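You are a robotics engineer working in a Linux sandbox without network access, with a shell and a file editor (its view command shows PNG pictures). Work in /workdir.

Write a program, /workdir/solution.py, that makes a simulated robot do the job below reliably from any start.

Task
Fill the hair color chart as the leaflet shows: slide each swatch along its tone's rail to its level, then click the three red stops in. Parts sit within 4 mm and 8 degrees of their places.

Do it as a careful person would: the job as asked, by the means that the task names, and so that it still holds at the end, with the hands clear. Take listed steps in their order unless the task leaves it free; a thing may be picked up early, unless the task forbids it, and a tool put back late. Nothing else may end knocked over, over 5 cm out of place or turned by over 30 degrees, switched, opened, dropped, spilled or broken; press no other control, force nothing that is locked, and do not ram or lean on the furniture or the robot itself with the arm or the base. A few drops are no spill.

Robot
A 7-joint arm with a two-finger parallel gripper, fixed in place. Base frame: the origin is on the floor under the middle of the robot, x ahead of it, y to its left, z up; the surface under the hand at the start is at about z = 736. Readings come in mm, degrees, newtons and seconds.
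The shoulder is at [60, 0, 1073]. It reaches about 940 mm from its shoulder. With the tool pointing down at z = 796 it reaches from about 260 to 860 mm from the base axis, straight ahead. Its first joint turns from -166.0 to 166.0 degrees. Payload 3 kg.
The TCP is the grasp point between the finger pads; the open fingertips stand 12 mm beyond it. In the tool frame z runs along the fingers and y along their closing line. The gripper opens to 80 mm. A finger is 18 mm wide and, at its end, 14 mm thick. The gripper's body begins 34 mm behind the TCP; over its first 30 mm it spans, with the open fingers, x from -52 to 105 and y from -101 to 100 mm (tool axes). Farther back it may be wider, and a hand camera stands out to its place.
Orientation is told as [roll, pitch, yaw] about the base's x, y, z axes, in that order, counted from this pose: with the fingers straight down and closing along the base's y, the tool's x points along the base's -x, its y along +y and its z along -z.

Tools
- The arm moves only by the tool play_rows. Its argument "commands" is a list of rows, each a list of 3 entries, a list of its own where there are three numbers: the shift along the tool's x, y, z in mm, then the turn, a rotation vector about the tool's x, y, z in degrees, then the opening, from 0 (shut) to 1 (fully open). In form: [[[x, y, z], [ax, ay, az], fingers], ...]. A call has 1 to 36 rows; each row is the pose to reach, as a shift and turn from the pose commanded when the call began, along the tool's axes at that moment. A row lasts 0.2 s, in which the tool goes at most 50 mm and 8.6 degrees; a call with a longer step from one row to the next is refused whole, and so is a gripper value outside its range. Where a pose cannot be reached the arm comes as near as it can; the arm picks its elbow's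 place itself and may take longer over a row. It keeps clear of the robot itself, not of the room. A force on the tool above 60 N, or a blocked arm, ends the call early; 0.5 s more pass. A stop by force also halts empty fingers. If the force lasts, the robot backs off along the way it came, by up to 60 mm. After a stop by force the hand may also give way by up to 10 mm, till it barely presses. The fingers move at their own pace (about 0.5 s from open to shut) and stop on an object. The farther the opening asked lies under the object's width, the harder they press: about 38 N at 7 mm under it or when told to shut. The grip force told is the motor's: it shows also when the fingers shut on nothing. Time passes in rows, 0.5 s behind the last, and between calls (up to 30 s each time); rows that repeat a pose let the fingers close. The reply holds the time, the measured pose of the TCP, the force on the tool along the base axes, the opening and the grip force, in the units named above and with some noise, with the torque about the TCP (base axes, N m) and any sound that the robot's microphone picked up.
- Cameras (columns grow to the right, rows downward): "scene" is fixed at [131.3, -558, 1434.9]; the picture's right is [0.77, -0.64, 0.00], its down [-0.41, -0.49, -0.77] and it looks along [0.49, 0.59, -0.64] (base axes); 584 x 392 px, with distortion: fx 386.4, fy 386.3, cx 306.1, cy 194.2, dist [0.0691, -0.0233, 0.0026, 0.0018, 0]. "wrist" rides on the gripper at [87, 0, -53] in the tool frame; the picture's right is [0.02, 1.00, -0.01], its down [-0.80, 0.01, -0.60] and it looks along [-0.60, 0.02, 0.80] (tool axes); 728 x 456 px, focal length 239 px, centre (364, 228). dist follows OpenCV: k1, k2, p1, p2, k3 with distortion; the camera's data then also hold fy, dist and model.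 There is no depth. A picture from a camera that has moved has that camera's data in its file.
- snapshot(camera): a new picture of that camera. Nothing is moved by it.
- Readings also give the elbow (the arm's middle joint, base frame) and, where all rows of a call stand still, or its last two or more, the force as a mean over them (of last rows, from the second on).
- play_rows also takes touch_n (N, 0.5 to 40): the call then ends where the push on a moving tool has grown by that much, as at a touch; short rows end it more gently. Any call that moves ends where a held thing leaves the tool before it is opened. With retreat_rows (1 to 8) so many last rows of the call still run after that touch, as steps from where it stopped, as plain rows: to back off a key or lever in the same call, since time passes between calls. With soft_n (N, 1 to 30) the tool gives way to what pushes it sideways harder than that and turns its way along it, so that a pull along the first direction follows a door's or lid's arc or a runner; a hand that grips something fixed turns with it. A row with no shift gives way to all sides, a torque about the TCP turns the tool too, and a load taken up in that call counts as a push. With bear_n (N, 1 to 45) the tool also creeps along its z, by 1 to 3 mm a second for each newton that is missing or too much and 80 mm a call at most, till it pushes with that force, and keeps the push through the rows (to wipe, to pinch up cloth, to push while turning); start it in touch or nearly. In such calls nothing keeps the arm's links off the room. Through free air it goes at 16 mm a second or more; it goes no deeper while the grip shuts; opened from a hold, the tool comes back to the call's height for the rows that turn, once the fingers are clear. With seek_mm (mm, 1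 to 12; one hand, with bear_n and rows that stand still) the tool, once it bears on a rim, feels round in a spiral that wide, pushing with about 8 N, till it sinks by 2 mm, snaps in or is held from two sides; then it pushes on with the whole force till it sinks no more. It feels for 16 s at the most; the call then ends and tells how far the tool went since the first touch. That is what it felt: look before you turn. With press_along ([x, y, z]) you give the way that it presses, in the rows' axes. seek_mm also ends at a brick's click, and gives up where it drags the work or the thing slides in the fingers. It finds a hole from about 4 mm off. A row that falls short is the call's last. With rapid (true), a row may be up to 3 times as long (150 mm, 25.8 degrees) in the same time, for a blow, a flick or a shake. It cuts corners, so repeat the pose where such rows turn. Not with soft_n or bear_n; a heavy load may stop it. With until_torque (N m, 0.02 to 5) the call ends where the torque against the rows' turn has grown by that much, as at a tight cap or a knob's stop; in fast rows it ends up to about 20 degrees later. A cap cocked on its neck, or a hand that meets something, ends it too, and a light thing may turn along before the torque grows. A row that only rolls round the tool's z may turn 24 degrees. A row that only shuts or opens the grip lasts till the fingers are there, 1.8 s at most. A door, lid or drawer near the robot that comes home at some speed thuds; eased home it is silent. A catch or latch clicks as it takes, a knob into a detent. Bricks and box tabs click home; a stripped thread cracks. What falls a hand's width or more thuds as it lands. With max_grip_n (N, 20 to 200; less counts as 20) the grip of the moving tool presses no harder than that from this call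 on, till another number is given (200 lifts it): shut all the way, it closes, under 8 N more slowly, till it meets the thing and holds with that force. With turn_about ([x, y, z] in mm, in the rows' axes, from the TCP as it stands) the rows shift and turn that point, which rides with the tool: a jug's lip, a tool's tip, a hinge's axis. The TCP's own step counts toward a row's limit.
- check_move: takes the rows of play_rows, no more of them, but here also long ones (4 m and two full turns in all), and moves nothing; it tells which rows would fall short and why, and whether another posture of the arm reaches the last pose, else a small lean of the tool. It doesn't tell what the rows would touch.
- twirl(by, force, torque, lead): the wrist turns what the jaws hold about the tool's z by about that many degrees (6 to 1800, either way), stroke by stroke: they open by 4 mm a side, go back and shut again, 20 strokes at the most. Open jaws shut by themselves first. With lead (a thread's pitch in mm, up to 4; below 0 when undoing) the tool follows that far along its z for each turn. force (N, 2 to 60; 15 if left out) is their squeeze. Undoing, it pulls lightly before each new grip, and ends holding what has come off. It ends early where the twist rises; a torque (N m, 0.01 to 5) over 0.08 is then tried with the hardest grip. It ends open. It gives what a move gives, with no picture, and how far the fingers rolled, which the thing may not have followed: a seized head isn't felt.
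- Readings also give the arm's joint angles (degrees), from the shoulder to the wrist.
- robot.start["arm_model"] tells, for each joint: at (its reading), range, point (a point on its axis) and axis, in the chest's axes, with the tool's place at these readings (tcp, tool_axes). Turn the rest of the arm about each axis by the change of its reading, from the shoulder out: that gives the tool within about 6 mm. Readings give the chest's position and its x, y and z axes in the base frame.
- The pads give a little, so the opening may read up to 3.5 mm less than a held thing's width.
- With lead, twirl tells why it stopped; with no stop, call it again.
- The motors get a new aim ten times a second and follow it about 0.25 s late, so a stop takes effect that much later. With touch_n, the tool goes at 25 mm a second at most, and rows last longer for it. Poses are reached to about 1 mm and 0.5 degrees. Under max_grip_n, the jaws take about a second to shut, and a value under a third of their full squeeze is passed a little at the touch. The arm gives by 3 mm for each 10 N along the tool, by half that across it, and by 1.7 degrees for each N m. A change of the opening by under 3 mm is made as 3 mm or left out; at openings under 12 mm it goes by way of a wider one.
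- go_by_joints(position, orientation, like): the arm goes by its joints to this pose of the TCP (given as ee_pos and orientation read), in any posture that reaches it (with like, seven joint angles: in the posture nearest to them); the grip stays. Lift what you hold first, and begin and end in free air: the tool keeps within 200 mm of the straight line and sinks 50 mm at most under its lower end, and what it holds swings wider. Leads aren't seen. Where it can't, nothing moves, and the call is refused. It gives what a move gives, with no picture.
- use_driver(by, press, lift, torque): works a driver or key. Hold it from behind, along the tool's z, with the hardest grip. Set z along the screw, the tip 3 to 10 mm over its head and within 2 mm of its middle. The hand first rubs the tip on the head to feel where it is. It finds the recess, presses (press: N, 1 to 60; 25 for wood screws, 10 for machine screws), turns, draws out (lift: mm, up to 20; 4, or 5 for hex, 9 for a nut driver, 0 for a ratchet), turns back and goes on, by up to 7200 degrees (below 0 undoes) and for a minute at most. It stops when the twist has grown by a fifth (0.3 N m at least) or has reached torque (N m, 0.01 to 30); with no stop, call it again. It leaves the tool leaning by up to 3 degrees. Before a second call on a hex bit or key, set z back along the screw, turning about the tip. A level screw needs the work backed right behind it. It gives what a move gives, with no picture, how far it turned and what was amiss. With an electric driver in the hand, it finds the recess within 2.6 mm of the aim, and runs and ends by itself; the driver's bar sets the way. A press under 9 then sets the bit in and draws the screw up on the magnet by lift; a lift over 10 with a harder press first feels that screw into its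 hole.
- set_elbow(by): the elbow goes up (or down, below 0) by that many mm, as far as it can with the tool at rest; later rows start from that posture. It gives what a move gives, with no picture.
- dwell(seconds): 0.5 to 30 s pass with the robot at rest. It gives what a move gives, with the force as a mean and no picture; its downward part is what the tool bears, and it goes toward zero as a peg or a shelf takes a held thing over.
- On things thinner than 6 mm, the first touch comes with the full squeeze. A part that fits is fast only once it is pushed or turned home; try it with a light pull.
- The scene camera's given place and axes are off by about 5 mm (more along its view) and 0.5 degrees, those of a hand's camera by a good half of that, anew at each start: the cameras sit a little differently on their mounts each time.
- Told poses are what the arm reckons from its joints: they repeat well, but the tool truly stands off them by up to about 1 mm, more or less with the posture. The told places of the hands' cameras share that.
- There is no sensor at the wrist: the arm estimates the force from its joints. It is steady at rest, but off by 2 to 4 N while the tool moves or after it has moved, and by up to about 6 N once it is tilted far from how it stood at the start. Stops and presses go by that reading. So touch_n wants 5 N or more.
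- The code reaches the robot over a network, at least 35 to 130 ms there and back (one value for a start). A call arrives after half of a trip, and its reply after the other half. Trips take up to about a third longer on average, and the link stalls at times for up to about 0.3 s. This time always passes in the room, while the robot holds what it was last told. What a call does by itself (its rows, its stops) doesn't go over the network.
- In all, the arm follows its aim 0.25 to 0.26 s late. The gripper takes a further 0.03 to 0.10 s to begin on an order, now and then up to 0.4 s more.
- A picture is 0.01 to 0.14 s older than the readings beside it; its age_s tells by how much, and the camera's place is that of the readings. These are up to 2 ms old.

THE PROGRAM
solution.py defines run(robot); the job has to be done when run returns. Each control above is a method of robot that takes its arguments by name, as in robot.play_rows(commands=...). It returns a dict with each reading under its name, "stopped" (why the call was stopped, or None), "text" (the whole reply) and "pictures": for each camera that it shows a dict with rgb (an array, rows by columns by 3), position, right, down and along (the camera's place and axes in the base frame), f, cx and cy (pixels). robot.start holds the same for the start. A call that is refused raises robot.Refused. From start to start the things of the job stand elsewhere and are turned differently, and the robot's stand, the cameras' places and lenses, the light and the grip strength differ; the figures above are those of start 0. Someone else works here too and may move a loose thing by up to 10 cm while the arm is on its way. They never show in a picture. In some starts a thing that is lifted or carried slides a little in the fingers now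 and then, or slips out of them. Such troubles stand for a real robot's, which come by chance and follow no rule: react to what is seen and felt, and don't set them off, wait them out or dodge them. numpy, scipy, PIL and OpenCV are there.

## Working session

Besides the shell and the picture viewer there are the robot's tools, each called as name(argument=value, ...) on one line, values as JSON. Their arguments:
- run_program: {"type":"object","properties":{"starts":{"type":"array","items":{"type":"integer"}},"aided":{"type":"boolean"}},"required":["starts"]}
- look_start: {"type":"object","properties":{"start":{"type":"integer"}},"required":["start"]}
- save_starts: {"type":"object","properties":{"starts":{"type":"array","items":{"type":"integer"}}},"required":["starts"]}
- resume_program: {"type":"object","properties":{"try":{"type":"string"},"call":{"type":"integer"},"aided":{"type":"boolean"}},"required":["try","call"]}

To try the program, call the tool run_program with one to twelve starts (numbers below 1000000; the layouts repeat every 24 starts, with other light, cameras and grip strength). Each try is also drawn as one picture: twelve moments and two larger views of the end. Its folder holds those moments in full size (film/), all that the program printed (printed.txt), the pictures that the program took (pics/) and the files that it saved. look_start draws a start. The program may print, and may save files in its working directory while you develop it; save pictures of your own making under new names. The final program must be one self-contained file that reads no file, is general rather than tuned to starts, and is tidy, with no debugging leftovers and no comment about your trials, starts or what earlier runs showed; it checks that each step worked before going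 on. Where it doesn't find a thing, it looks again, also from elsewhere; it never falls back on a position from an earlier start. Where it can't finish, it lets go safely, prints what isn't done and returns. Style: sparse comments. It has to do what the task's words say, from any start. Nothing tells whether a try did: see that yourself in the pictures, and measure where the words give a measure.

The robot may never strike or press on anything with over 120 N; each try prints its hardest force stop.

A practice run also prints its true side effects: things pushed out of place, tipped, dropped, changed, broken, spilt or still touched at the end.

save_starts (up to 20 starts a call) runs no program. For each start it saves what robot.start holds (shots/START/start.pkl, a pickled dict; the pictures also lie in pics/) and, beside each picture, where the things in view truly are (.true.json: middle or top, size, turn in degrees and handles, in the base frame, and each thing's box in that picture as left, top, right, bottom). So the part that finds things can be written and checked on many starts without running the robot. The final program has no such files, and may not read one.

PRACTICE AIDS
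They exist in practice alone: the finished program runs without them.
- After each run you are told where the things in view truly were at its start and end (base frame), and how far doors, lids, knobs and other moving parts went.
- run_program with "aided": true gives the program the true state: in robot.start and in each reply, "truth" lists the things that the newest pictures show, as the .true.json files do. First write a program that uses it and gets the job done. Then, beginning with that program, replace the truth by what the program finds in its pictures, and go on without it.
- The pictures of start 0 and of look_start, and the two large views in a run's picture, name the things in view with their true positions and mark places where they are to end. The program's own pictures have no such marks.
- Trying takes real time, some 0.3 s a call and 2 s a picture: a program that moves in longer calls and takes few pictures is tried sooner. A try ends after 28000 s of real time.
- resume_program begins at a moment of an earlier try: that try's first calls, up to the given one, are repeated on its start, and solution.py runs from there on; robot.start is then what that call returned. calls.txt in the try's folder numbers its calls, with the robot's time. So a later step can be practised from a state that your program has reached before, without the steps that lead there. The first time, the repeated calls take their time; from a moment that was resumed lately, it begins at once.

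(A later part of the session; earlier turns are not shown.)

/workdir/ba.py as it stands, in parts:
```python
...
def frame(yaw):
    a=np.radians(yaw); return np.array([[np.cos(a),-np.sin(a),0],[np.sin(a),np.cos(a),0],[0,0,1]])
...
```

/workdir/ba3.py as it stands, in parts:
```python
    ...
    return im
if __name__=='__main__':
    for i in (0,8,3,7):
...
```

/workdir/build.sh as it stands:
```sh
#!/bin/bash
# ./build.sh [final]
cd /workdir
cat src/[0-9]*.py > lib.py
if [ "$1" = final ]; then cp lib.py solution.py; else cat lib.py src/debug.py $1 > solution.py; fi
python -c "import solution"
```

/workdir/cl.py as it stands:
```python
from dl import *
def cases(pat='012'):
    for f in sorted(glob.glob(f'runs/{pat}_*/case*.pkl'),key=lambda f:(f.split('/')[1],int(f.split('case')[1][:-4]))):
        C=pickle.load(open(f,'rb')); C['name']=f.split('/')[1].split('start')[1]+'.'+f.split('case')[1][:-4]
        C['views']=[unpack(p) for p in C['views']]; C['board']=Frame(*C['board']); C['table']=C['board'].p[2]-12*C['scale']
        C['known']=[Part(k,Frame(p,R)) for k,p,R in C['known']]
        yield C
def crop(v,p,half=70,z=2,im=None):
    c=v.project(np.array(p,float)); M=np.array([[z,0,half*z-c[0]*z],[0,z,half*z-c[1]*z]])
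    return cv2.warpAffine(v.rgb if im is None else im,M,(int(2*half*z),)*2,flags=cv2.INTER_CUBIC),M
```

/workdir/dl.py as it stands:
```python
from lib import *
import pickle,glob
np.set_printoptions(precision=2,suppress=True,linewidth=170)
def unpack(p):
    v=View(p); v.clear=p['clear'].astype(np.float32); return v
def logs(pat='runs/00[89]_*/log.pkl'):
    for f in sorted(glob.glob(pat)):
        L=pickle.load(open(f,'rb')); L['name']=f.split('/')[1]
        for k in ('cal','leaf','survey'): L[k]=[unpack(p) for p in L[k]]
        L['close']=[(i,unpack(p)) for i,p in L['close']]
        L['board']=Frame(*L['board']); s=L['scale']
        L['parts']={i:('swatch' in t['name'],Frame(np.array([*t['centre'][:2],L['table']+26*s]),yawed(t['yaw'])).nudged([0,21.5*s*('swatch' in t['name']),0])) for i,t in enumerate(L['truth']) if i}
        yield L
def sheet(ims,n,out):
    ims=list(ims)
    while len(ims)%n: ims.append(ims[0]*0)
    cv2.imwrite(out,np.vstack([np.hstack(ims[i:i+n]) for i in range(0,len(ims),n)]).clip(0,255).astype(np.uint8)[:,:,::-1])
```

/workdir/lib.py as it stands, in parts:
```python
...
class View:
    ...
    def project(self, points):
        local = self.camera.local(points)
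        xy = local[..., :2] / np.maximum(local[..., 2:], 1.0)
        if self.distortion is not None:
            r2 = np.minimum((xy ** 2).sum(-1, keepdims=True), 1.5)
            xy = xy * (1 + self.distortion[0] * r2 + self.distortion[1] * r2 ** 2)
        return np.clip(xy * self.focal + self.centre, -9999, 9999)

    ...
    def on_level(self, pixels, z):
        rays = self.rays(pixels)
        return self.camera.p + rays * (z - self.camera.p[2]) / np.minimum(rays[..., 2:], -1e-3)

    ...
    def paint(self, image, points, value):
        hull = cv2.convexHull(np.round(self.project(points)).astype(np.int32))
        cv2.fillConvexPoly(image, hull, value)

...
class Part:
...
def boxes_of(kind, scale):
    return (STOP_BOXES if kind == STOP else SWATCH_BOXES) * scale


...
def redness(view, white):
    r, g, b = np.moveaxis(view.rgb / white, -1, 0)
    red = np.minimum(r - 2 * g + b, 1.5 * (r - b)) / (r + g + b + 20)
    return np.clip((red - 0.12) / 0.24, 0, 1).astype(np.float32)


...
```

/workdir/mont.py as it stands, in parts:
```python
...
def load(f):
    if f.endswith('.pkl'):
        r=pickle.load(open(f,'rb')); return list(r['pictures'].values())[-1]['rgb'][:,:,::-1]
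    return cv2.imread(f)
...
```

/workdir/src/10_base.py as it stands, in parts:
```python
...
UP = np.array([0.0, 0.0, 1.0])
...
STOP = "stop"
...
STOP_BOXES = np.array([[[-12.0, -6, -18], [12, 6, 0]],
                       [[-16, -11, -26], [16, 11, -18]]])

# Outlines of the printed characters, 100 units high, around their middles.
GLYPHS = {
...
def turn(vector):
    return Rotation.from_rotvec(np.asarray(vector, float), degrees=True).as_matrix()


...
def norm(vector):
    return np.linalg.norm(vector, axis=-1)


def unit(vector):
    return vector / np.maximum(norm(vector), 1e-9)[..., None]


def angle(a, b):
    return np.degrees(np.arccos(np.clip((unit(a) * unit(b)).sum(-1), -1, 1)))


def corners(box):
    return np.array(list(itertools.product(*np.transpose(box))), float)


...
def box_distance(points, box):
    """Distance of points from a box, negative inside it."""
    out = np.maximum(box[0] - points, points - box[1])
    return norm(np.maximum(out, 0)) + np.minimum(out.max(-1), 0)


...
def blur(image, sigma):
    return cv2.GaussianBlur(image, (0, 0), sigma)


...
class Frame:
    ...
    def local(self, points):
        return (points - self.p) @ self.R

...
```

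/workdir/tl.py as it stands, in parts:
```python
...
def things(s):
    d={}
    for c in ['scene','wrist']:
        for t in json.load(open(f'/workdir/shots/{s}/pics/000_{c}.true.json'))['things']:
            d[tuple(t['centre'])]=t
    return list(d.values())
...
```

View /workdir/v/a.png

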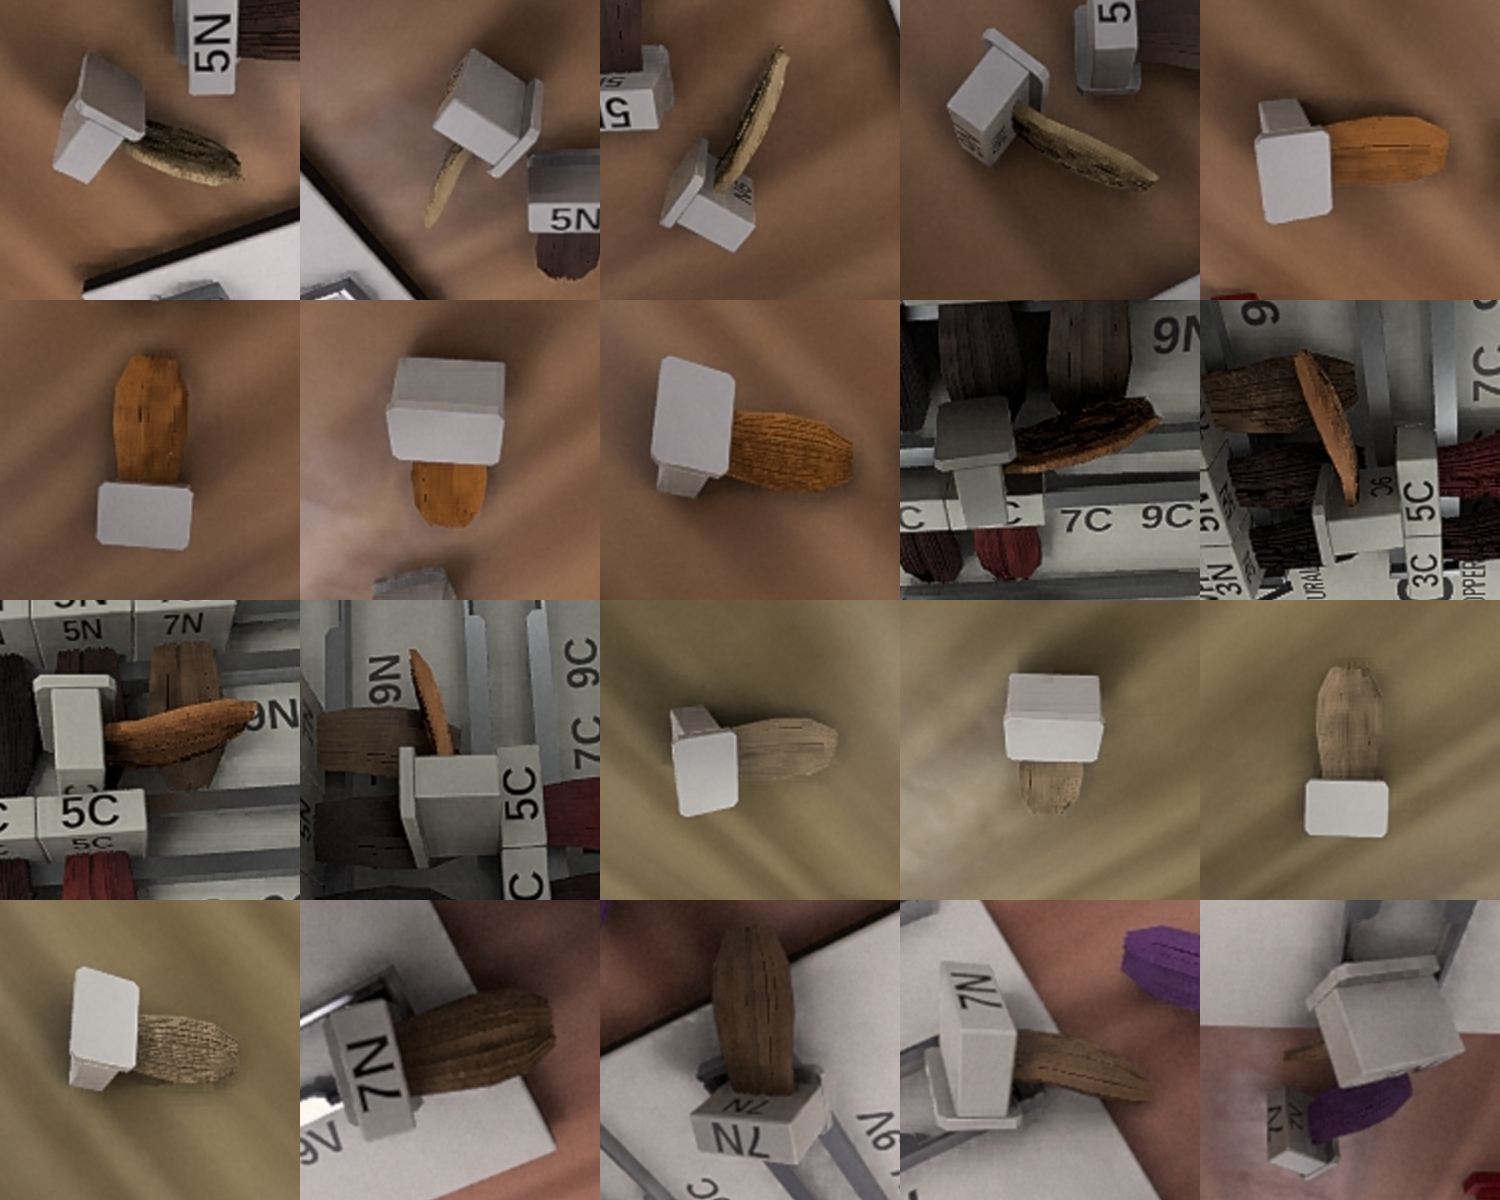

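```bash
cd /workdir && cat > src/55_fallen.py <<'E'
def box_edges(kind):
    """The edges of a part's two rigid boxes, each by its ends."""
    return np.array([(a, b) for box in boxes_of(kind, 1.0)[:2] for a, b in itertools.combinations(corners(box), 2)
                     if np.count_nonzero(a - b) == 1 and norm(a - b) > 5])


@lru_cache(maxsize=None)
def wire_model(kind, step):
    """Points on a part's edges and strands, their directions, and from which sides each is seen."""
    lines = list(box_edges(kind))
    if kind != STOP:
        for side in (-1, 1):
            strand = np.array(HAIR_SIDE) * [side, 1, 1]
            lines += zip(strand, strand[1:])
    samples = [(a + (b - a) * (k + 0.5) / count, unit(b - a))
               for a, b in lines for count in [max(1, round(norm(b - a) / step))] for k in range(count)]
    points, directions = np.moveaxis(np.float32(samples), 1, 0)
    sides = unit(np.indices((13, 13, 13)).reshape(3, -1).T - 6.01)
    seen = np.ones((len(sides), len(points)), bool)
    for box in boxes_of(kind, 1.0):
        box = box + [[0.4], [-0.4]]
        reach = (box[:, None, None] - points) / sides[:, None]
        enter, leave = reach.min(0).max(-1), reach.max(0).min(-1)
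        seen &= (enter > leave) | (enter < 0)
    return points, directions, seen


class EdgeView:
    """How strongly a picture shows an edge, by place, direction and slack."""

    def __init__(self, view, weight):
        self.view = view
        gy, gx = np.gradient(blur(np.log(view.rgb + 15), 0.8), axis=(0, 1))
        xx, xy, yy = [blur((a * b).mean(2), 0.8) for a, b in ((gx, gx), (gx, gy), (gy, gy))]
        across = [np.sqrt(abs(xx * np.sin(a) ** 2 - xy * np.sin(2 * a) + yy * np.cos(a) ** 2))
                  for a in np.radians(np.arange(0, 180, 15, dtype=np.float32))]
        maps = []
        for k in range(12):
            strength = np.maximum(across[k] - 1.5 * across[k - 6], 0)
            sharp = strength / (cv2.dilate(across[k], np.ones((5, 5))) + 0.012) * weight * view.clear
            maps.append([sharp] + [blur(cv2.dilate(sharp, np.ones((size, size))), size / 3) for size in (3, 5)])
        self.maps = np.moveaxis(np.float32(maps), 1, 0)

    def support(self, points, directions, slack):
        pixels = self.view.project(points)
        dx, dy = np.moveaxis(self.view.project(points + directions) - pixels, -1, 0)
        way = np.round(np.arctan2(dy, dx) * 12 / np.pi).astype(int) % 12
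        inside = np.clip(pixels, 0, np.array(self.maps.shape[:1:-1]) - 1)
        column, row = np.moveaxis(np.round(inside).astype(int), -1, 0)
        return self.maps[slack, way, row, column] * (inside == pixels).all(-1)


def space_lines(edge_views, around, reach, lengths):
    """Straight edges of about these lengths that the pictures agree on, above the point `around`."""
    heights = around[2] + np.arange(0, 72, 1.5)
    found = []
    for edge_view in edge_views:
        view = edge_view.view
        lines = [cv2.createLineSegmentDetector(0, 0.8, 0.6, 1.0).detect(np.uint8(16 * np.sqrt(channel)))[0]
                 for channel in (view.rgb[..., 0], view.rgb[..., 1])]
        for ends in np.vstack([np.zeros((0, 1, 4))] + [some for some in lines if some is not None]).reshape(-1, 2, 2):
            a, b = [view.on_level(end, heights[:, None]) for end in ends]
            if norm(ends[1] - ends[0]) < 10 or norm((a - around)[:, :2]).min() > reach:
                continue
            a, b = np.broadcast_arrays(a[:, None], b)
            fits = (abs(norm(b - a)[..., None] + 1.5 - lengths).min(-1) < 3) & (norm((a - around)[..., :2]) < reach)
            if fits.any():
                a, b = a[fits, None], b[fits, None]
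                points = a + (b - a) * np.linspace(0.1, 0.9, 5)[:, None]
                support = sum(other.support(points, unit(b - a), 0).mean(1) for other in edge_views)
                best = support.argmax()
                found.append((support[best] * norm(b - a)[best, 0] ** 0.3, a[best, 0], b[best, 0]))
    distinct = []
    for _, a, b in sorted(found, key=lambda line: -line[0]):
        if all(norm(a + b - c - d) > 5 for c, d in distinct):
            distinct.append((a, b))
            yield a, b


def shortest_turn(a, b):
    """The rotation vector that takes one direction to another."""
    return unit(np.cross(a, b + np.array([1e-6, 2e-6, 3e-6]))) * angle(a, b)


def poses_on_line(a, b, edges):
    """Places and turns of a part that put one of its edges on the line from a to b."""
    spins = turn(np.arange(0, 360, 15)[:, None] * unit(b - a))
    for start, end in np.vstack([edges, edges[:, ::-1]]):
        if abs(norm(b - a) + 1.5 - norm(end - start)) < 3.5:
            turns = spins @ turn(shortest_turn(end - start, b - a))
            yield (a + b) / 2 - turns @ (start + end) / 2, turns


def fit_fallen(views, kind, scale, white, around, reach, room):
    """Finds a part in any posture by its edges; `room` gives the distance of points from other things."""
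    reds = [cv2.dilate(redness(view, white), np.ones((5, 5))) if kind == STOP else 1 for view in views]
    edge_views = [EdgeView(view, red) for view, red in zip(views, reds)]
    edges, boxes = box_edges(kind) * scale, boxes_of(kind, scale)[:2]
    hull = np.vstack([*map(corners, boxes), boxes.mean(1)])
    middle = boxes[0].mean(0)

    def rate(places, turns, step, slack):
        points, directions, seen = wire_model(kind, step)
        flipped = turns.transpose(0, 2, 1)
        points, directions = points * scale @ flipped + places[:, None], directions @ flipped
        total = count = 0
        for edge_view in edge_views:
            side = unit(np.einsum("ni,nij->nj", edge_view.view.camera.p - places, turns) - middle)
            shown = seen[np.round(6 * side + 6).astype(int) @ [169, 13, 1]]
            total += (edge_view.support(points, directions, slack) * shown).sum(1)
            count += shown.sum(1)
        return total / count

    lines = (line for line in space_lines(edge_views, around, reach, np.unique(norm(edges[:, 1] - edges[:, 0])))
             if room(np.mean(line, 0)[None])[0] > 3)
    poses = [pose for line in itertools.islice(lines, 60) for pose in poses_on_line(*line, edges)]
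    if not poses:
        return None
    places, turns = map(np.concatenate, zip(*poses))
    free = room((hull @ turns.transpose(0, 2, 1) + places[:, None]).reshape(-1, 3)).reshape(len(places), -1)
    places, turns = [values[free.min(1) > min(-5, free.min(1).max() - 1)] for values in (places, turns)]
    scores = rate(places, turns, 8, 2)
    random = np.random.default_rng(0)
    for keep, step, slack, spread in ((400, 8, 2, 1.5), (120, 8, 2, 1.0), (60, 6, 1, 0.7), (25, 4, 0, 0.4), (6, 2, 0, 0.2)):
        best = np.argsort(-scores)[:keep]
        places, turns = places[best], turns[best]
        scores = rate(places, turns, step, slack)
        for _ in range(min(100, 8000 // keep)):
            new_turns = turn(random.normal(0, 3 * spread, places.shape)) @ turns
            new_places = places + (turns - new_turns) @ middle + random.normal(0, spread, places.shape)
            new_scores = rate(new_places, new_turns, step, slack)
            better = new_scores > scores
            places[better], turns[better], scores[better] = new_places[better], new_turns[better], new_scores[better]
    best = scores.argmax()
    return Part(kind, Frame(places[best], turns[best]), scores[best])


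E
python - <<'E'
s=open('/workdir/src/10_base.py').read()
s=s.replace('''                       [[-16, -11, -26], [16, 11, -18]]])
''','''                       [[-16, -11, -26], [16, 11, -18]]])
HAIR_SIDE = ((10, -6.5, -14.5), (12, -25, -15.5), (11.5, -40, -18), (7, -53, -21))
''')
open('/workdir/src/10_base.py','w').write(s)
E
./build.sh; cat > t7.py <<'E'
from cl import *
import time,sys
from multiprocessing import Pool
def one(C):
    s=C['scale']; 
    # only the known parts that truly are where they are listed
    known=[k for k in C['known']]
    def room(P):
        d=[P[:,2]-C['table'],box_distance(C['board'].local(P),np.array([[-114.5,-129.5,-30],[114.5,129.5,0]])*s)]
        d+=[box_distance(k.frame.local(P),b) for k in known if norm(k.frame.p-C['target'])<130 for b in boxes_of(k.kind,s)]
        return np.min(d,0)
    t0=time.time()
    p=fit_fallen(C['views'],C['kind'],s,C['white'],np.array([*C['target'][:2],C['table']]),65,room)
    t=C['truth']; c=p.frame(np.array([0,0 if C['kind']==STOP else -21.5,-13])*s)
    txt=f"{C['name']} {C['kind']} s={p.score:.2f} d={(c-t['centre']).round(1)} tilt {angle(p.frame.R[:,2],UP):.0f}/{t['tilt']} {time.time()-t0:.0f}s"
    ims=[]
    for v in C['views'][:2]:
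        im,M=crop(v,t['centre'],70,1.4)
        E=list(box_edges(C['kind']))
        if C['kind']!=STOP:
            for sd in (-1,1): st=np.array(HAIR_SIDE)*[sd,1,1]; E+=list(zip(st,st[1:]))
        for e in E:
            q=v.project(p.frame(np.array(e)*s))@M[:,:2].T+M[:,2]; cv2.line(im,tuple((q[0]*16).astype(int)),tuple((q[1]*16).astype(int)),(0,255,0),1,cv2.LINE_8,4)
        cv2.putText(im,C['name'],(2,12),0,.45,(255,255,0),1); ims.append(im)
    return txt,ims,(C['name'],p.frame.p,p.frame.R),norm(c-t['centre'])>3 or abs(angle(p.frame.R[:,2],UP)-t['tilt'])>5
if __name__=='__main__':
    cv2.setNumThreads(1)
    Cs=[C for C in cases() if len(sys.argv)<2 or C['name'] in sys.argv[1:]]
    out=Pool(2).map(one,Cs,1)
    for o in out: print(o[0],'BAD'*int(o[3]))
    sheet([i for o in out for i in o[1][:1 if len(out)>20 else 2]],8,'v/a.png')
    if len(sys.argv)<2: pickle.dump([o[2] for o in out],open('fallen.pkl','wb'))
E
OMP_NUM_THREADS=1 OPENBLAS_NUM_THREADS=1 python t7.py
```

```text
11.1 stop s=0.33 d=[ -8.7 -62.2  -2.3] tilt 1/103 4s BAD
11.2 stop s=0.35 d=[ 0.7 73.7  0.7] tilt 103/0 3s BAD
12.1 9N s=0.38 d=[-0.2 -0.5 -0.3] tilt 90/91 4s 
12.2 9C s=0.44 d=[-0.8 -0.4  0.2] tilt 155/156 4s 
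12.3 stop s=0.33 d=[ 0.   0.6 -0.9] tilt 25/26 6s 
12.4 7C s=0.43 d=[0.2 0.1 0.3] tilt 91/91 3s 
12.5 5V s=0.44 d=[-0.7  0.5  0.1] tilt 156/156 4s 
12.6 5N s=0.36 d=[ 0.6  0.1 -1.5] tilt 1/0 3s 
12.7 5C s=0.37 d=[-0.5  0.4 -1. ] tilt 22/21 5s 
12.8 stop s=0.47 d=[-0.2  0.1 -0.4] tilt 179/180 3s 
12.9 7N s=0.34 d=[-0.8  0.  -1.3] tilt 13/13 7s 
12.10 stop s=0.40 d=[-0.2  0.3 -1.6] tilt 106/106 3s 
12.11 7V s=0.43 d=[ 0.5 -0.4 -0.3] tilt 91/91 3s 
13.1 7N s=0.31 d=[ 0.3 -0.1 -1.2] tilt 2/0 3s 
13.2 7V s=0.37 d=[-0.9  0.3 -0.4] tilt 91/91 3s 
13.3 stop s=0.34 d=[-0.1  0.2 -1.1] tilt 106/106 3s 
13.4 9N s=0.33 d=[-0.8  0.3 -0.6] tilt 11/10 4s 
13.5 9C s=0.36 d=[-1.1  0.7 -2.2] tilt 2/0 3s 
14.1 stop s=0.38 d=[-0.5 -0.1 -0.4] tilt 106/106 3s 
14.2 9N s=0.42 d=[-0.4 -1.4 -0.1] tilt 156/156 4s 
14.3 9C s=0.35 d=[-0.6 -0.1 -0.1] tilt 94/95 6s 
14.4 stop s=0.35 d=[-0.9 -0.3 -1.4] tilt 1/0 3s 
14.5 7V s=0.43 d=[-0.  -1.6 -0.1] tilt 157/156 4s 
14.6 stop s=0.34 d=[-0.5  0.5 -0.7] tilt 1/0 4s 
14.7 7C s=0.41 d=[53.  11.4 -0.4] tilt 156/156 5s BAD
14.8 9V s=0.44 d=[-0.3 -2.4 -0.3] tilt 154/156 3s 
15.1 7V s=0.44 d=[ 0.5 -0.4  1.2] tilt 158/156 3s 
15.2 5C s=0.39 d=[ 0.5 -0.6 -1.2] tilt 1/0 3s 
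15.3 stop s=0.40 d=[-0.2 -0.3 -0.1] tilt 103/103 3s 
15.4 7N s=0.44 d=[-0.7 -0.3  0.1] tilt 156/156 4s 
15.5 9C s=0.29 d=[ 0.1  0.  -0.2] tilt 1/0 4s 
15.6 stop s=0.33 d=[-0.1 -0.   0.4] tilt 101/103 3s 
15.7 7C s=0.32 d=[ 0.3 -0.6 -0.7] tilt 17/18 4s 
15.8 5N s=0.40 d=[-27.1 -49.4  -7.1] tilt 156/91 4s BAD
15.9 9N s=0.45 d=[0.4 0.8 0.5] tilt 155/156 3s 
15.10 stop s=0.33 d=[0.4 0.3 0.2] tilt 102/103 3s 
23.1 9C s=0.42 d=[-1.2  0.1  0.3] tilt 155/156 4s 
23.2 7V s=0.39 d=[-0.7 -0.6 -0.1] tilt 91/91 3s 
23.3 7N s=0.30 d=[-0.6 -1.  -0.7] tilt 26/26 4s 
23.4 5N s=0.41 d=[84.4 23.5  1.1] tilt 95/0 4s BAD
23.5 9V s=0.34 d=[ 0.3 -0.2 -1.4] tilt 9/10 4s 
23.6 stop s=0.33 d=[-0.7 -0.7 -0.8] tilt 85/84 6s 
23.7 7C s=0.42 d=[-0.2 -0.9 -0.6] tilt 91/91 4s 
23.8 stop s=0.40 d=[-0.5 -0.7 -0.4] tilt 108/106 3s 
23.9 5V s=0.35 d=[-0.2 -0.2 -0. ] tilt 165/165 5s 
23.10 5C s=0.43 d=[-0.8 -0.7  1. ] tilt 158/156 3s 
23.11 stop s=0.34 d=[-0.2 -0.9 -1.2] tilt 1/0 3s 
```

```bash
cd /workdir; cp v/a.png v/b.png; cat > t8.py <<'E'
from cl import *
from multiprocessing import Pool
F={n:Frame(p,R) for n,p,R in pickle.load(open('fallen.pkl','rb'))}
def one(C):
    s=C['scale']; run=C['name'].split('.')[0]
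    known=C['known']+[Part(C['kind'],F[C['name']])]
    others=[np.array(t['centre']) for t in C['all'] if 'chart' not in t['name'] and all(norm(k.frame(np.array([0,0 if k.kind==STOP else -21.5,-13])*s)-t['centre'])>5 for k in known)]
    def room(P):
        d=[P[:,2]-C['table'],box_distance(C['board'].local(P),np.array([[-114.5,-129.5,-30],[114.5,129.5,0]])*s)]
        d+=[box_distance(k.frame.local(P),b) for k in known if norm(k.frame.p-C['target'])<130 for b in boxes_of(k.kind,s)]
        d+=[norm(P-o)-40 for o in others]
        return np.min(d,0)
    p=fit_fallen(C['views'],C['kind'],s,C['white'],np.array([*C['target'][:2],C['table']]),80,room)
    return (round(float(p.score),2) if p else 0,C['name'],C['kind'])
cv2.setNumThreads(1)
print(sorted(Pool(2).map(one,list(cases()),1))[::-1])
E
OMP_NUM_THREADS=1 OPENBLAS_NUM_THREADS=1 python t8.py
```

```text
[(0.47, '12.8', 'stop'), (0.44, '15.1', '7V'), (0.44, '12.5', '5V'), (0.44, '12.2', '9C'), (0.43, '14.5', '7V'), (0.43, '12.11', '7V'), (0.42, '23.7', '7C'), (0.42, '23.1', '9C'), (0.42, '14.2', '9N'), (0.42, '12.4', '7C'), (0.41, '23.4', '5N'), (0.41, '14.7', '7C'), (0.4, '23.8', 'stop'), (0.4, '15.3', 'stop'), (0.4, '12.10', 'stop'), (0.39, '15.2', '5C'), (0.38, '14.1', 'stop'), (0.38, '12.1', '9N'), (0.36, '13.5', '9C'), (0.36, '13.2', '7V'), (0.35, '14.6', 'stop'), (0.35, '14.4', 'stop'), (0.35, '13.3', 'stop'), (0.35, '11.2', 'stop'), (0.34, '23.11', 'stop'), (0.34, '14.3', '9C'), (0.33, '23.6', 'stop'), (0.33, '23.2', '7V'), (0.33, '15.6', 'stop'), (0.33, '15.10', 'stop'), (0.32, '12.3', 'stop'), (0.32, '11.1', 'stop'), (0.31, '15.9', '9N'), (0.31, '14.8', '9V'), (0.3, '23.3', '7N'), (0.28, '15.5', '9C'), (0.28, '13.4', '9N'), (0.28, '12.7', '5C'), (0.27, '23.9', '5V'), (0.27, '12.6', '5N'), (0.26, '23.10', '5C'),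 (0.26, '15.7', '7C'), (0.26, '15.4', '7N'), (0.25, '23.5', '9V'), (0.25, '12.9', '7N'), (0.23, '15.8', '5N'), (0.22, '13.1', '7N')]
```

View /workdir/v/b.png

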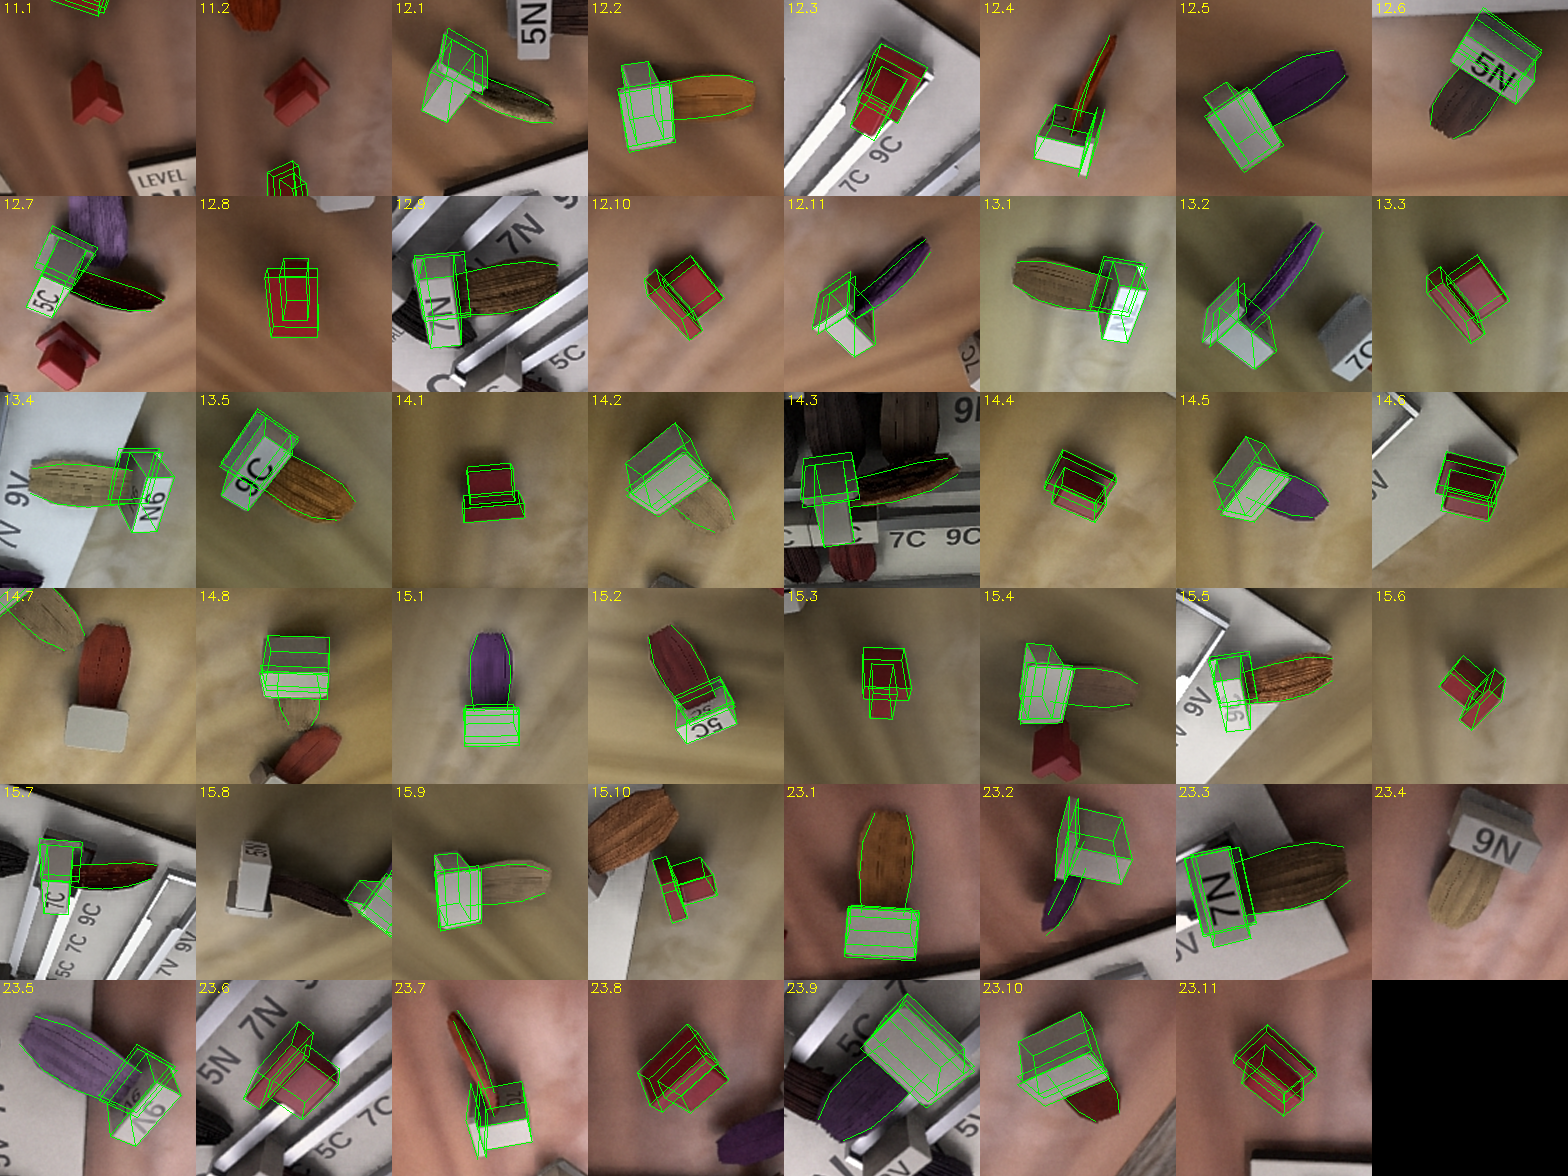

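```bash
cd /workdir && python - <<'E'
s=open('/workdir/src/55_fallen.py').read()
a=s.index("    free = room((hull"); b=s.index("        scores = rate(places, turns, step, slack)")
s=s[:a]+'''    places, turns = best_free(places, turns, None, len(places))
    scores = rate(places, turns, 8, 2)
    random = np.random.default_rng(0)
    for keep, step, slack, spread in ((400, 8, 2, 1.5), (120, 8, 2, 1), (60, 6, 1, 0.7), (25, 4, 0, 0.4), (6, 2, 0, 0.2)):
        places, turns = best_free(places, turns, scores, keep)
        if not len(places):
            return None
'''+s[b:]
s=s.replace("    hull = np.vstack([*map(corners, boxes), boxes.mean(1)])\n    middle = boxes[0].mean(0)\n","    middle = boxes[0].mean(0)\n    hull = np.vstack([middle, *map(corners, boxes)])\n")
s=s.replace('''    lines = (line for line in space''','''    def best_free(places, turns, scores, keep):
        gaps = room((hull @ turns.transpose(0, 2, 1) + places[:, None]).reshape(-1, 3)).reshape(-1, len(hull))
        free = np.flatnonzero((gaps.min(1) > -5) & (gaps[:, 0] > 4))
        best = free[np.argsort(-scores[free])[:keep]]
        return places[best], turns[best]

    lines = (line for line in space''')
s=s.replace("best_free(places, turns, None, len(places))","best_free(places, turns, np.zeros(len(places)), None)")
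open('/workdir/src/55_fallen.py','w').write(s)
E
./build.sh; export OMP_NUM_THREADS=1 OPENBLAS_NUM_THREADS=1; python t8.py; python t7.py | grep BAD
```

```text
[(0.31, '23.2', '7V'), (0.31, '15.9', '9N'), (0.29, '14.5', '7V'), (0.28, '15.3', 'stop'), (0.28, '15.1', '7V'), (0.28, '14.3', '9C'), (0.28, '12.8', 'stop'), (0.27, '23.1', '9C'), (0.27, '15.5', '9C'), (0.27, '12.6', '5N'), (0.27, '12.1', '9N'), (0.26, '23.8', 'stop'), (0.26, '23.3', '7N'), (0.26, '23.10', '5C'), (0.26, '15.4', '7N'), (0.25, '15.7', '7C'), (0.25, '14.2', '9N'), (0.25, '12.9', '7N'), (0.25, '12.5', '5V'), (0.25, '12.10', 'stop'), (0.24, '23.9', '5V'), (0.24, '15.8', '5N'), (0.24, '14.8', '9V'), (0.24, '12.2', '9C'), (0.23, '23.5', '9V'), (0.23, '15.2', '5C'), (0.23, '13.2', '7V'), (0.23, '12.7', '5C'), (0.23, '12.11', '7V'), (0.22, '23.6', 'stop'), (0.22, '13.5', '9C'), (0.22, '13.4', '9N'), (0.22, '13.1', '7N'), (0.21, '23.4', '5N'), (0.21, '15.6', 'stop'), (0.21, '14.7', '7C'), (0.21, '13.3', 'stop'), (0.21, '12.4', '7C'), (0.21, '11.2', 'stop'), (0.2, '23.7', '7C'), (0.19, '14.1', 'stop'), (0.18, '23.11', 'stop'), (0.18, '14.4', 'stop'), (0.18, '12.3', 'stop'), (0.16, '14.6', 'stop'), (0.15, '11.1', 'stop'), (0.09, '15.10', 'stop')]
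11.2 stop s=0.35 d=[ 0.6 73.6  0.8] tilt 103/0 3s BAD
14.7 7C s=0.41 d=[52.9 11.4 -0.5] tilt 156/156 5s BAD
15.8 5N s=0.40 d=[-27.  -49.3  -7.2] tilt 156/91 4s BAD
23.4 5N s=0.42 d=[84.3 23.4  1.1] tilt 95/0 4s BAD
```

```bash
cd /workdir && python - <<'E'
s=open('/workdir/src/55_fallen.py').read()
s=s.replace('''def fit_fallen(views, kind, scale, white, around, reach, room):
    """Finds a part in any posture by its edges; `room` gives the distance of points from other things."""
    reds = [cv2.dilate(redness(view, white), np.ones((5, 5))) if kind == STOP else 1 for view in views]
    edge_views = [EdgeView(view, red) for view, red in zip(views, reds)]
''','''def unexplained_edges(view, kind, scale, white, known):
    """The edges in a picture that may belong to a part of this kind other than the known ones."""
    weight = np.ones_like(view.gray)
    for part in known:
        for ends in view.project(part.frame(box_edges(part.kind) * scale)):
            cv2.polylines(weight, [np.round(ends).astype(np.int32)], False, 0.15, 4)
        for box in boxes_of(part.kind, scale)[2:]:
            view.paint(weight, part.frame(corners(box)), 0.5)
    if kind == STOP:
        weight *= cv2.dilate(redness(view, white), np.ones((5, 5)))
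    return EdgeView(view, weight)


def fit_fallen(edge_views, kind, scale, around, reach, room):
    """Finds a part in any posture by its edges; `room` gives the distance of points from other things."""
''')
s=s.replace("+ 0.012) * weight","+ 0.006) * weight")
open('/workdir/src/55_fallen.py','w').write(s)
for f in ('t7.py','t8.py'):
    s=open(f).read()
    s=s.replace("fit_fallen(C['views'],C['kind'],s,C['white'],","fit_fallen([unexplained_edges(v,C['kind'],s,C['white'],[k for k in known if norm(k.frame.p-C['target'])<150]) for v in C['views']],C['kind'],s,")
    open(f,'w').write(s)
s=open('t8.py').read()
s=s.replace("known=C['known']+[Part(C['kind'],F[C['name']])]","known=C['known']+[Part(K[n],F[n]) for n in F if n.split('.')[0]==run and int(n.split('.')[1])<=int(C['name'].split('.')[1])]").replace("def one","K={C['name']:C['kind'] for C in cases()}\ndef one")
open('t8.py','w').write(s)
s=open('t7.py').read()
s=s.replace("known=[k for k in C['known']]","run=C['name'].split('.')[0]; known=C['known']+[Part(K[n],F[n]) for n in F if n.split('.')[0]==run and int(n.split('.')[1])<int(C['name'].split('.')[1])]").replace("def one","F={n:Frame(p,R) for n,p,R in pickle.load(open('fallen.pkl','rb'))}\nK={C['name']:C['kind'] for C in cases()}\ndef one")
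s=s.replace("for o in out: print(o[0],'BAD'*int(o[3]))","print(sorted((o[0].split()[2][2:],o[0].split()[0]) for o in out)); [print(o[0],'BAD') for o in out if o[3]]")
open('t7.py','w').write(s)
E
./build.sh; export OMP_NUM_THREADS=1 OPENBLAS_NUM_THREADS=1; python t7.py; python t8.py | cut -c1-600
```

```text
[('0.28', '14.3'), ('0.29', '12.9'), ('0.30', '11.1'), ('0.31', '15.5'), ('0.31', '23.3'), ('0.32', '11.2'), ('0.32', '12.7'), ('0.32', '13.1'), ('0.33', '12.3'), ('0.33', '15.7'), ('0.34', '13.4'), ('0.34', '15.10'), ('0.34', '23.6'), ('0.35', '14.6'), ('0.35', '15.6'), ('0.35', '23.5'), ('0.36', '13.3'), ('0.36', '14.4'), ('0.36', '23.11'), ('0.36', '23.9'), ('0.37', '12.6'), ('0.37', '13.2'), ('0.37', '13.5'), ('0.39', '12.1'), ('0.39', '14.1'), ('0.40', '14.7'), ('0.40', '15.8'), ('0.41', '15.2'), ('0.41', '15.3'), ('0.41', '23.2'), ('0.42', '12.10'), ('0.42', '23.8'), ('0.43', '14.2'), ('0.43', '23.1'), ('0.43', '23.4'), ('0.44', '12.4'), ('0.44', '14.5'), ('0.44', '15.4'), ('0.44', '23.7'), ('0.45', '12.11'), ('0.45', '14.8'), ('0.45', '23.10'), ('0.46', '12.2'), ('0.46', '12.5'), ('0.46', '15.1'), ('0.47', '15.9'), ('0.49', '12.8')]
14.3 9C s=0.28 d=[-40.3 -69.7  -5.2] tilt 67/95 6s BAD
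14.8 9V s=0.45 d=[-54.2 -14.7   0.1] tilt 157/156 4s BAD
23.4 5N s=0.43 d=[84.4 23.2  1.1] tilt 94/0 4s BAD
[(0.33, '23.2', '7V'), (0.32, '15.9', '9N'), (0.3, '14.5', '7V'), (0.3, '12.6', '5N'), (0.3, '12.1', '9N'), (0.29, '15.5', '9C'), (0.28, '23.3', '7N'), (0.28, '15.2', '5C'), (0.28, '15.1', '7V'), (0.28, '14.3', '9C'), (0.27, '23.10', '5C'), (0.27, '15.8', '5N'), (0.27, '15.4', '7N'), (0.27, '12.11', '7V'), (0.26, '23.9', '5V'), (0.26, '15.7', '7C'), (0.26, '14.8', '9V'), (0.26, '12.2', '9C'), (0.25, '23.5', '9V'), (0.25, '23.1', '9C'), (0.25, '13.5', '9C'), (0.25, '13.1', '7N'), (0.25, '12.9', '7N'), (0.24, '14.7', '7C'), (0.24, '13.4', '9N'), (0.23, '14.2', '9N'), (0.23, '12.7', '5C'), (0.23,
```

```bash
cd /workdir && python - <<'E'
from cl import *
F={n:Frame(p,R) for n,p,R in pickle.load(open('fallen.pkl','rb'))}
ims=[]
for C in cases():
    if C['name'] in ('23.2','15.9','15.5'):
        for v in C['views'][:2]:
            e=EdgeView(v,1); t=C['truth']['centre']
            im,M=crop(v,t,70,2.6)
            P,D,seen=wire_model(C['kind'],2); f=F[C['name']]
            sh=seen[np.round(6*unit(f.local(v.camera.p))+6).astype(int)@[169,13,1]]
            sup=e.support(f(P*C['scale']),D@f.R.T,0)
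            for q,u in zip(v.project(f(P*C['scale']))[sh]@M[:,:2].T+M[:,2],sup[sh]): cv2.circle(im,tuple(q.round().astype(int)),1,(255*float(1-u),255*float(u),255*(u<.15).item()),-1)
            ims+=[im,crop(v,t,70,2.6,np.dstack([e.maps[0].max(0)*255]*3))[0]]
sheet(ims,4,'v/a.png')
E
```

```text
(no output)
```

View /workdir/v/a.png

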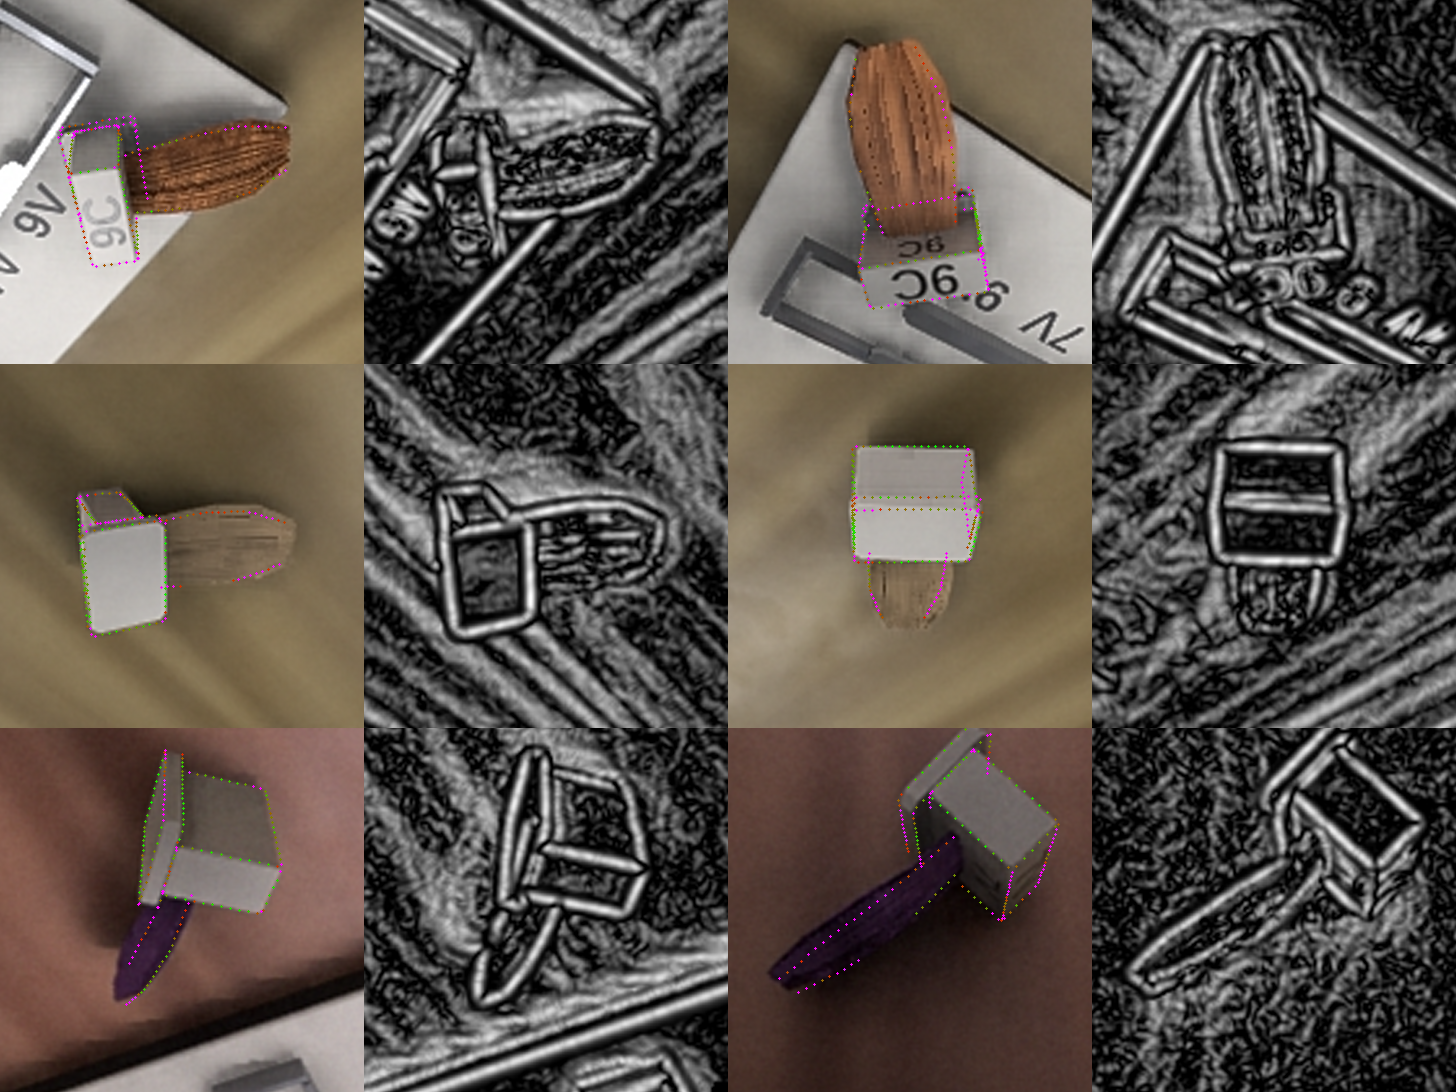

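```bash
cd /workdir && python - <<'E'
s=open('/workdir/src/55_fallen.py').read()
s=s.replace('''        gy, gx = np.gradient(blur(np.log(view.rgb + 15), 0.8), axis=(0, 1))
''','''        gy, gx = np.gradient(blur(np.log(view.rgb + 25), 0.7), axis=(0, 1))
''')
s=s.replace('''            strength = np.maximum(across[k] - 1.5 * across[k - 6], 0)
            sharp = strength / (cv2.dilate(across[k], np.ones((5, 5))) + 0.006) * weight * view.clear
''','''            ridge = across[k] - np.maximum(2 * across[k - 6], 1.15 * blur(across[k], 2.5))
            strength = np.maximum(ridge - 0.003, 0)
            sharp = strength / (cv2.dilate(strength, np.ones((3, 3))) + 0.005) * weight * view.clear
''')
s=s.replace('''        for box in boxes_of(part.kind, scale)[2:]:
            view.paint(weight, part.frame(corners(box)), 0.5)
''','').replace("False, 0.15, 4)","False, 0.2, 3)")
open('/workdir/src/55_fallen.py','w').write(s)
s=open('t7.py').read()
s=s.replace("    if len(sys.argv)<2: pickle.dump([o[2] for o in out],open('fallen.pkl','wb'))\n","")
open('t7.py','w').write(s)
s=s.replace("np.array([*C['target'][:2],C['table']]),65","np.array([*C['truth']['centre'][:2],C['table']]),48").replace("return np.min(d,0)","d.append(55-norm(P-C['truth']['centre'])); return np.min(d,0)").replace("int(n.split('.')[1])<int","0 and int(n.split('.')[1])<int")
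open('t7ref.py','w').write(s+"    pickle.dump([o[2] for o in out],open('fallen.pkl','wb'))\n")
E
./build.sh; export OMP_NUM_THREADS=1 OPENBLAS_NUM_THREADS=1; python t7ref.py | grep BAD; python t7.py; python t8.py | cut -c1-600
```

```text
23.4 5N s=0.21 d=[-15.5 -46.9   2.3] tilt 137/0 3s BAD
[('0.24', '23.3'), ('0.25', '11.2'), ('0.25', '12.9'), ('0.25', '14.3'), ('0.26', '15.5'), ('0.27', '12.3'), ('0.27', '23.11'), ('0.28', '13.1'), ('0.28', '13.2'), ('0.29', '11.1'), ('0.29', '23.6'), ('0.30', '13.3'), ('0.30', '13.4'), ('0.30', '13.5'), ('0.30', '14.4'), ('0.30', '15.7'), ('0.31', '14.6'), ('0.31', '15.6'), ('0.31', '23.5'), ('0.31', '23.9'), ('0.32', '12.7'), ('0.33', '12.6'), ('0.33', '15.10'), ('0.34', '12.1'), ('0.34', '12.10'), ('0.34', '14.8'), ('0.36', '23.8'), ('0.37', '14.7'), ('0.37', '15.2'), ('0.37', '23.2'), ('0.37', '23.4'), ('0.38', '14.1'), ('0.38', '23.7'), ('0.39', '12.4'), ('0.40', '23.1'), ('0.41', '12.11'), ('0.41', '15.3'), ('0.41', '15.8'), ('0.41', '23.10'), ('0.42', '15.4'), ('0.43', '12.2'), ('0.43', '14.5'), ('0.44', '14.2'), ('0.44', '15.1'), ('0.44', '15.9'), ('0.45', '12.5'), ('0.45', '12.8')]
14.8 9V s=0.34 d=[ 37.5 101.4   5.7] tilt 1/156 4s BAD
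23.4 5N s=0.37 d=[84.3 23.4  1.2] tilt 94/0 4s BAD
[(0.27, '14.5', '7V'), (0.25, '23.2', '7V'), (0.24, '15.9', '9N'), (0.24, '15.4', '7N'), (0.23, '15.5', '9C'), (0.22, '23.9', '5V'), (0.22, '23.3', '7N'), (0.22, '12.1', '9N'), (0.21, '14.3', '9C'), (0.21, '12.6', '5N'), (0.2, '23.1', '9C'), (0.2, '15.7', '7C'), (0.2, '15.1', '7V'), (0.2, '12.9', '7N'), (0.2, '12.5', '5V'), (0.19, '23.10', '5C'), (0.18, '23.7', '7C'), (0.18, '23.5', '9V'), (0.18, '23.4', '5N'), (0.18, '15.8', '5N'), (0.18, '13.4', '9N'), (0.17, '13.5', '9C'), (0.16, '12.7', '5C'), (0.15, '14.7', '7C'), (0.15, '12.2', '9C'), (0.15, '12.11', '7V'), (0.14, '15.2', '5C'), (0.14, '
```

```bash
cd /workdir && cat >> cl.py <<'E'
def overlay(v,p,s,at=None,half=70,z=1.4,txt=''):
    im,M=crop(v,p.frame([0,-10,-13]) if at is None else at,half,z)
    E=list(box_edges(p.kind))
    if p.kind!=STOP:
        for sd in (-1,1): st=np.array(HAIR_SIDE)*[sd,1,1]; E+=list(zip(st,st[1:]))
    for e in E:
        q=v.project(p.frame(np.array(e)*s))@M[:,:2].T+M[:,2]; cv2.line(im,tuple((q[0]*16).astype(int)),tuple((q[1]*16).astype(int)),(0,255,0),1,cv2.LINE_8,4)
    cv2.putText(im,txt,(2,12),0,.45,(255,255,0),1); return im
E
python - <<'E'
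s=open('t8.py').read()
s=s[:s.index("    return (round")]+'''    return (round(float(p.score),2) if p else 0,C['name'],p and [overlay(v,p,s,txt=C['name']) for v in C['views']])
cv2.setNumThreads(1)
import sys
out=sorted(Pool(2).map(one,[C for C in cases() if len(sys.argv)<2 or C['name'] in sys.argv[1:]],1))[::-1]
print([o[:2] for o in out][:20]); sheet([i for o in out[:8] for i in o[2][:4]],8,'v/a.png')
'''
open('t8.py','w').write(s)
E
export OMP_NUM_THREADS=1 OPENBLAS_NUM_THREADS=1; python t8.py 14.5 23.2 15.9 15.4 15.5 23.9 23.3 12.1
```

```text
[(0.27, '14.5'), (0.25, '23.2'), (0.24, '15.9'), (0.24, '15.4'), (0.23, '15.5'), (0.22, '23.9'), (0.22, '23.3'), (0.22, '12.1')]
```

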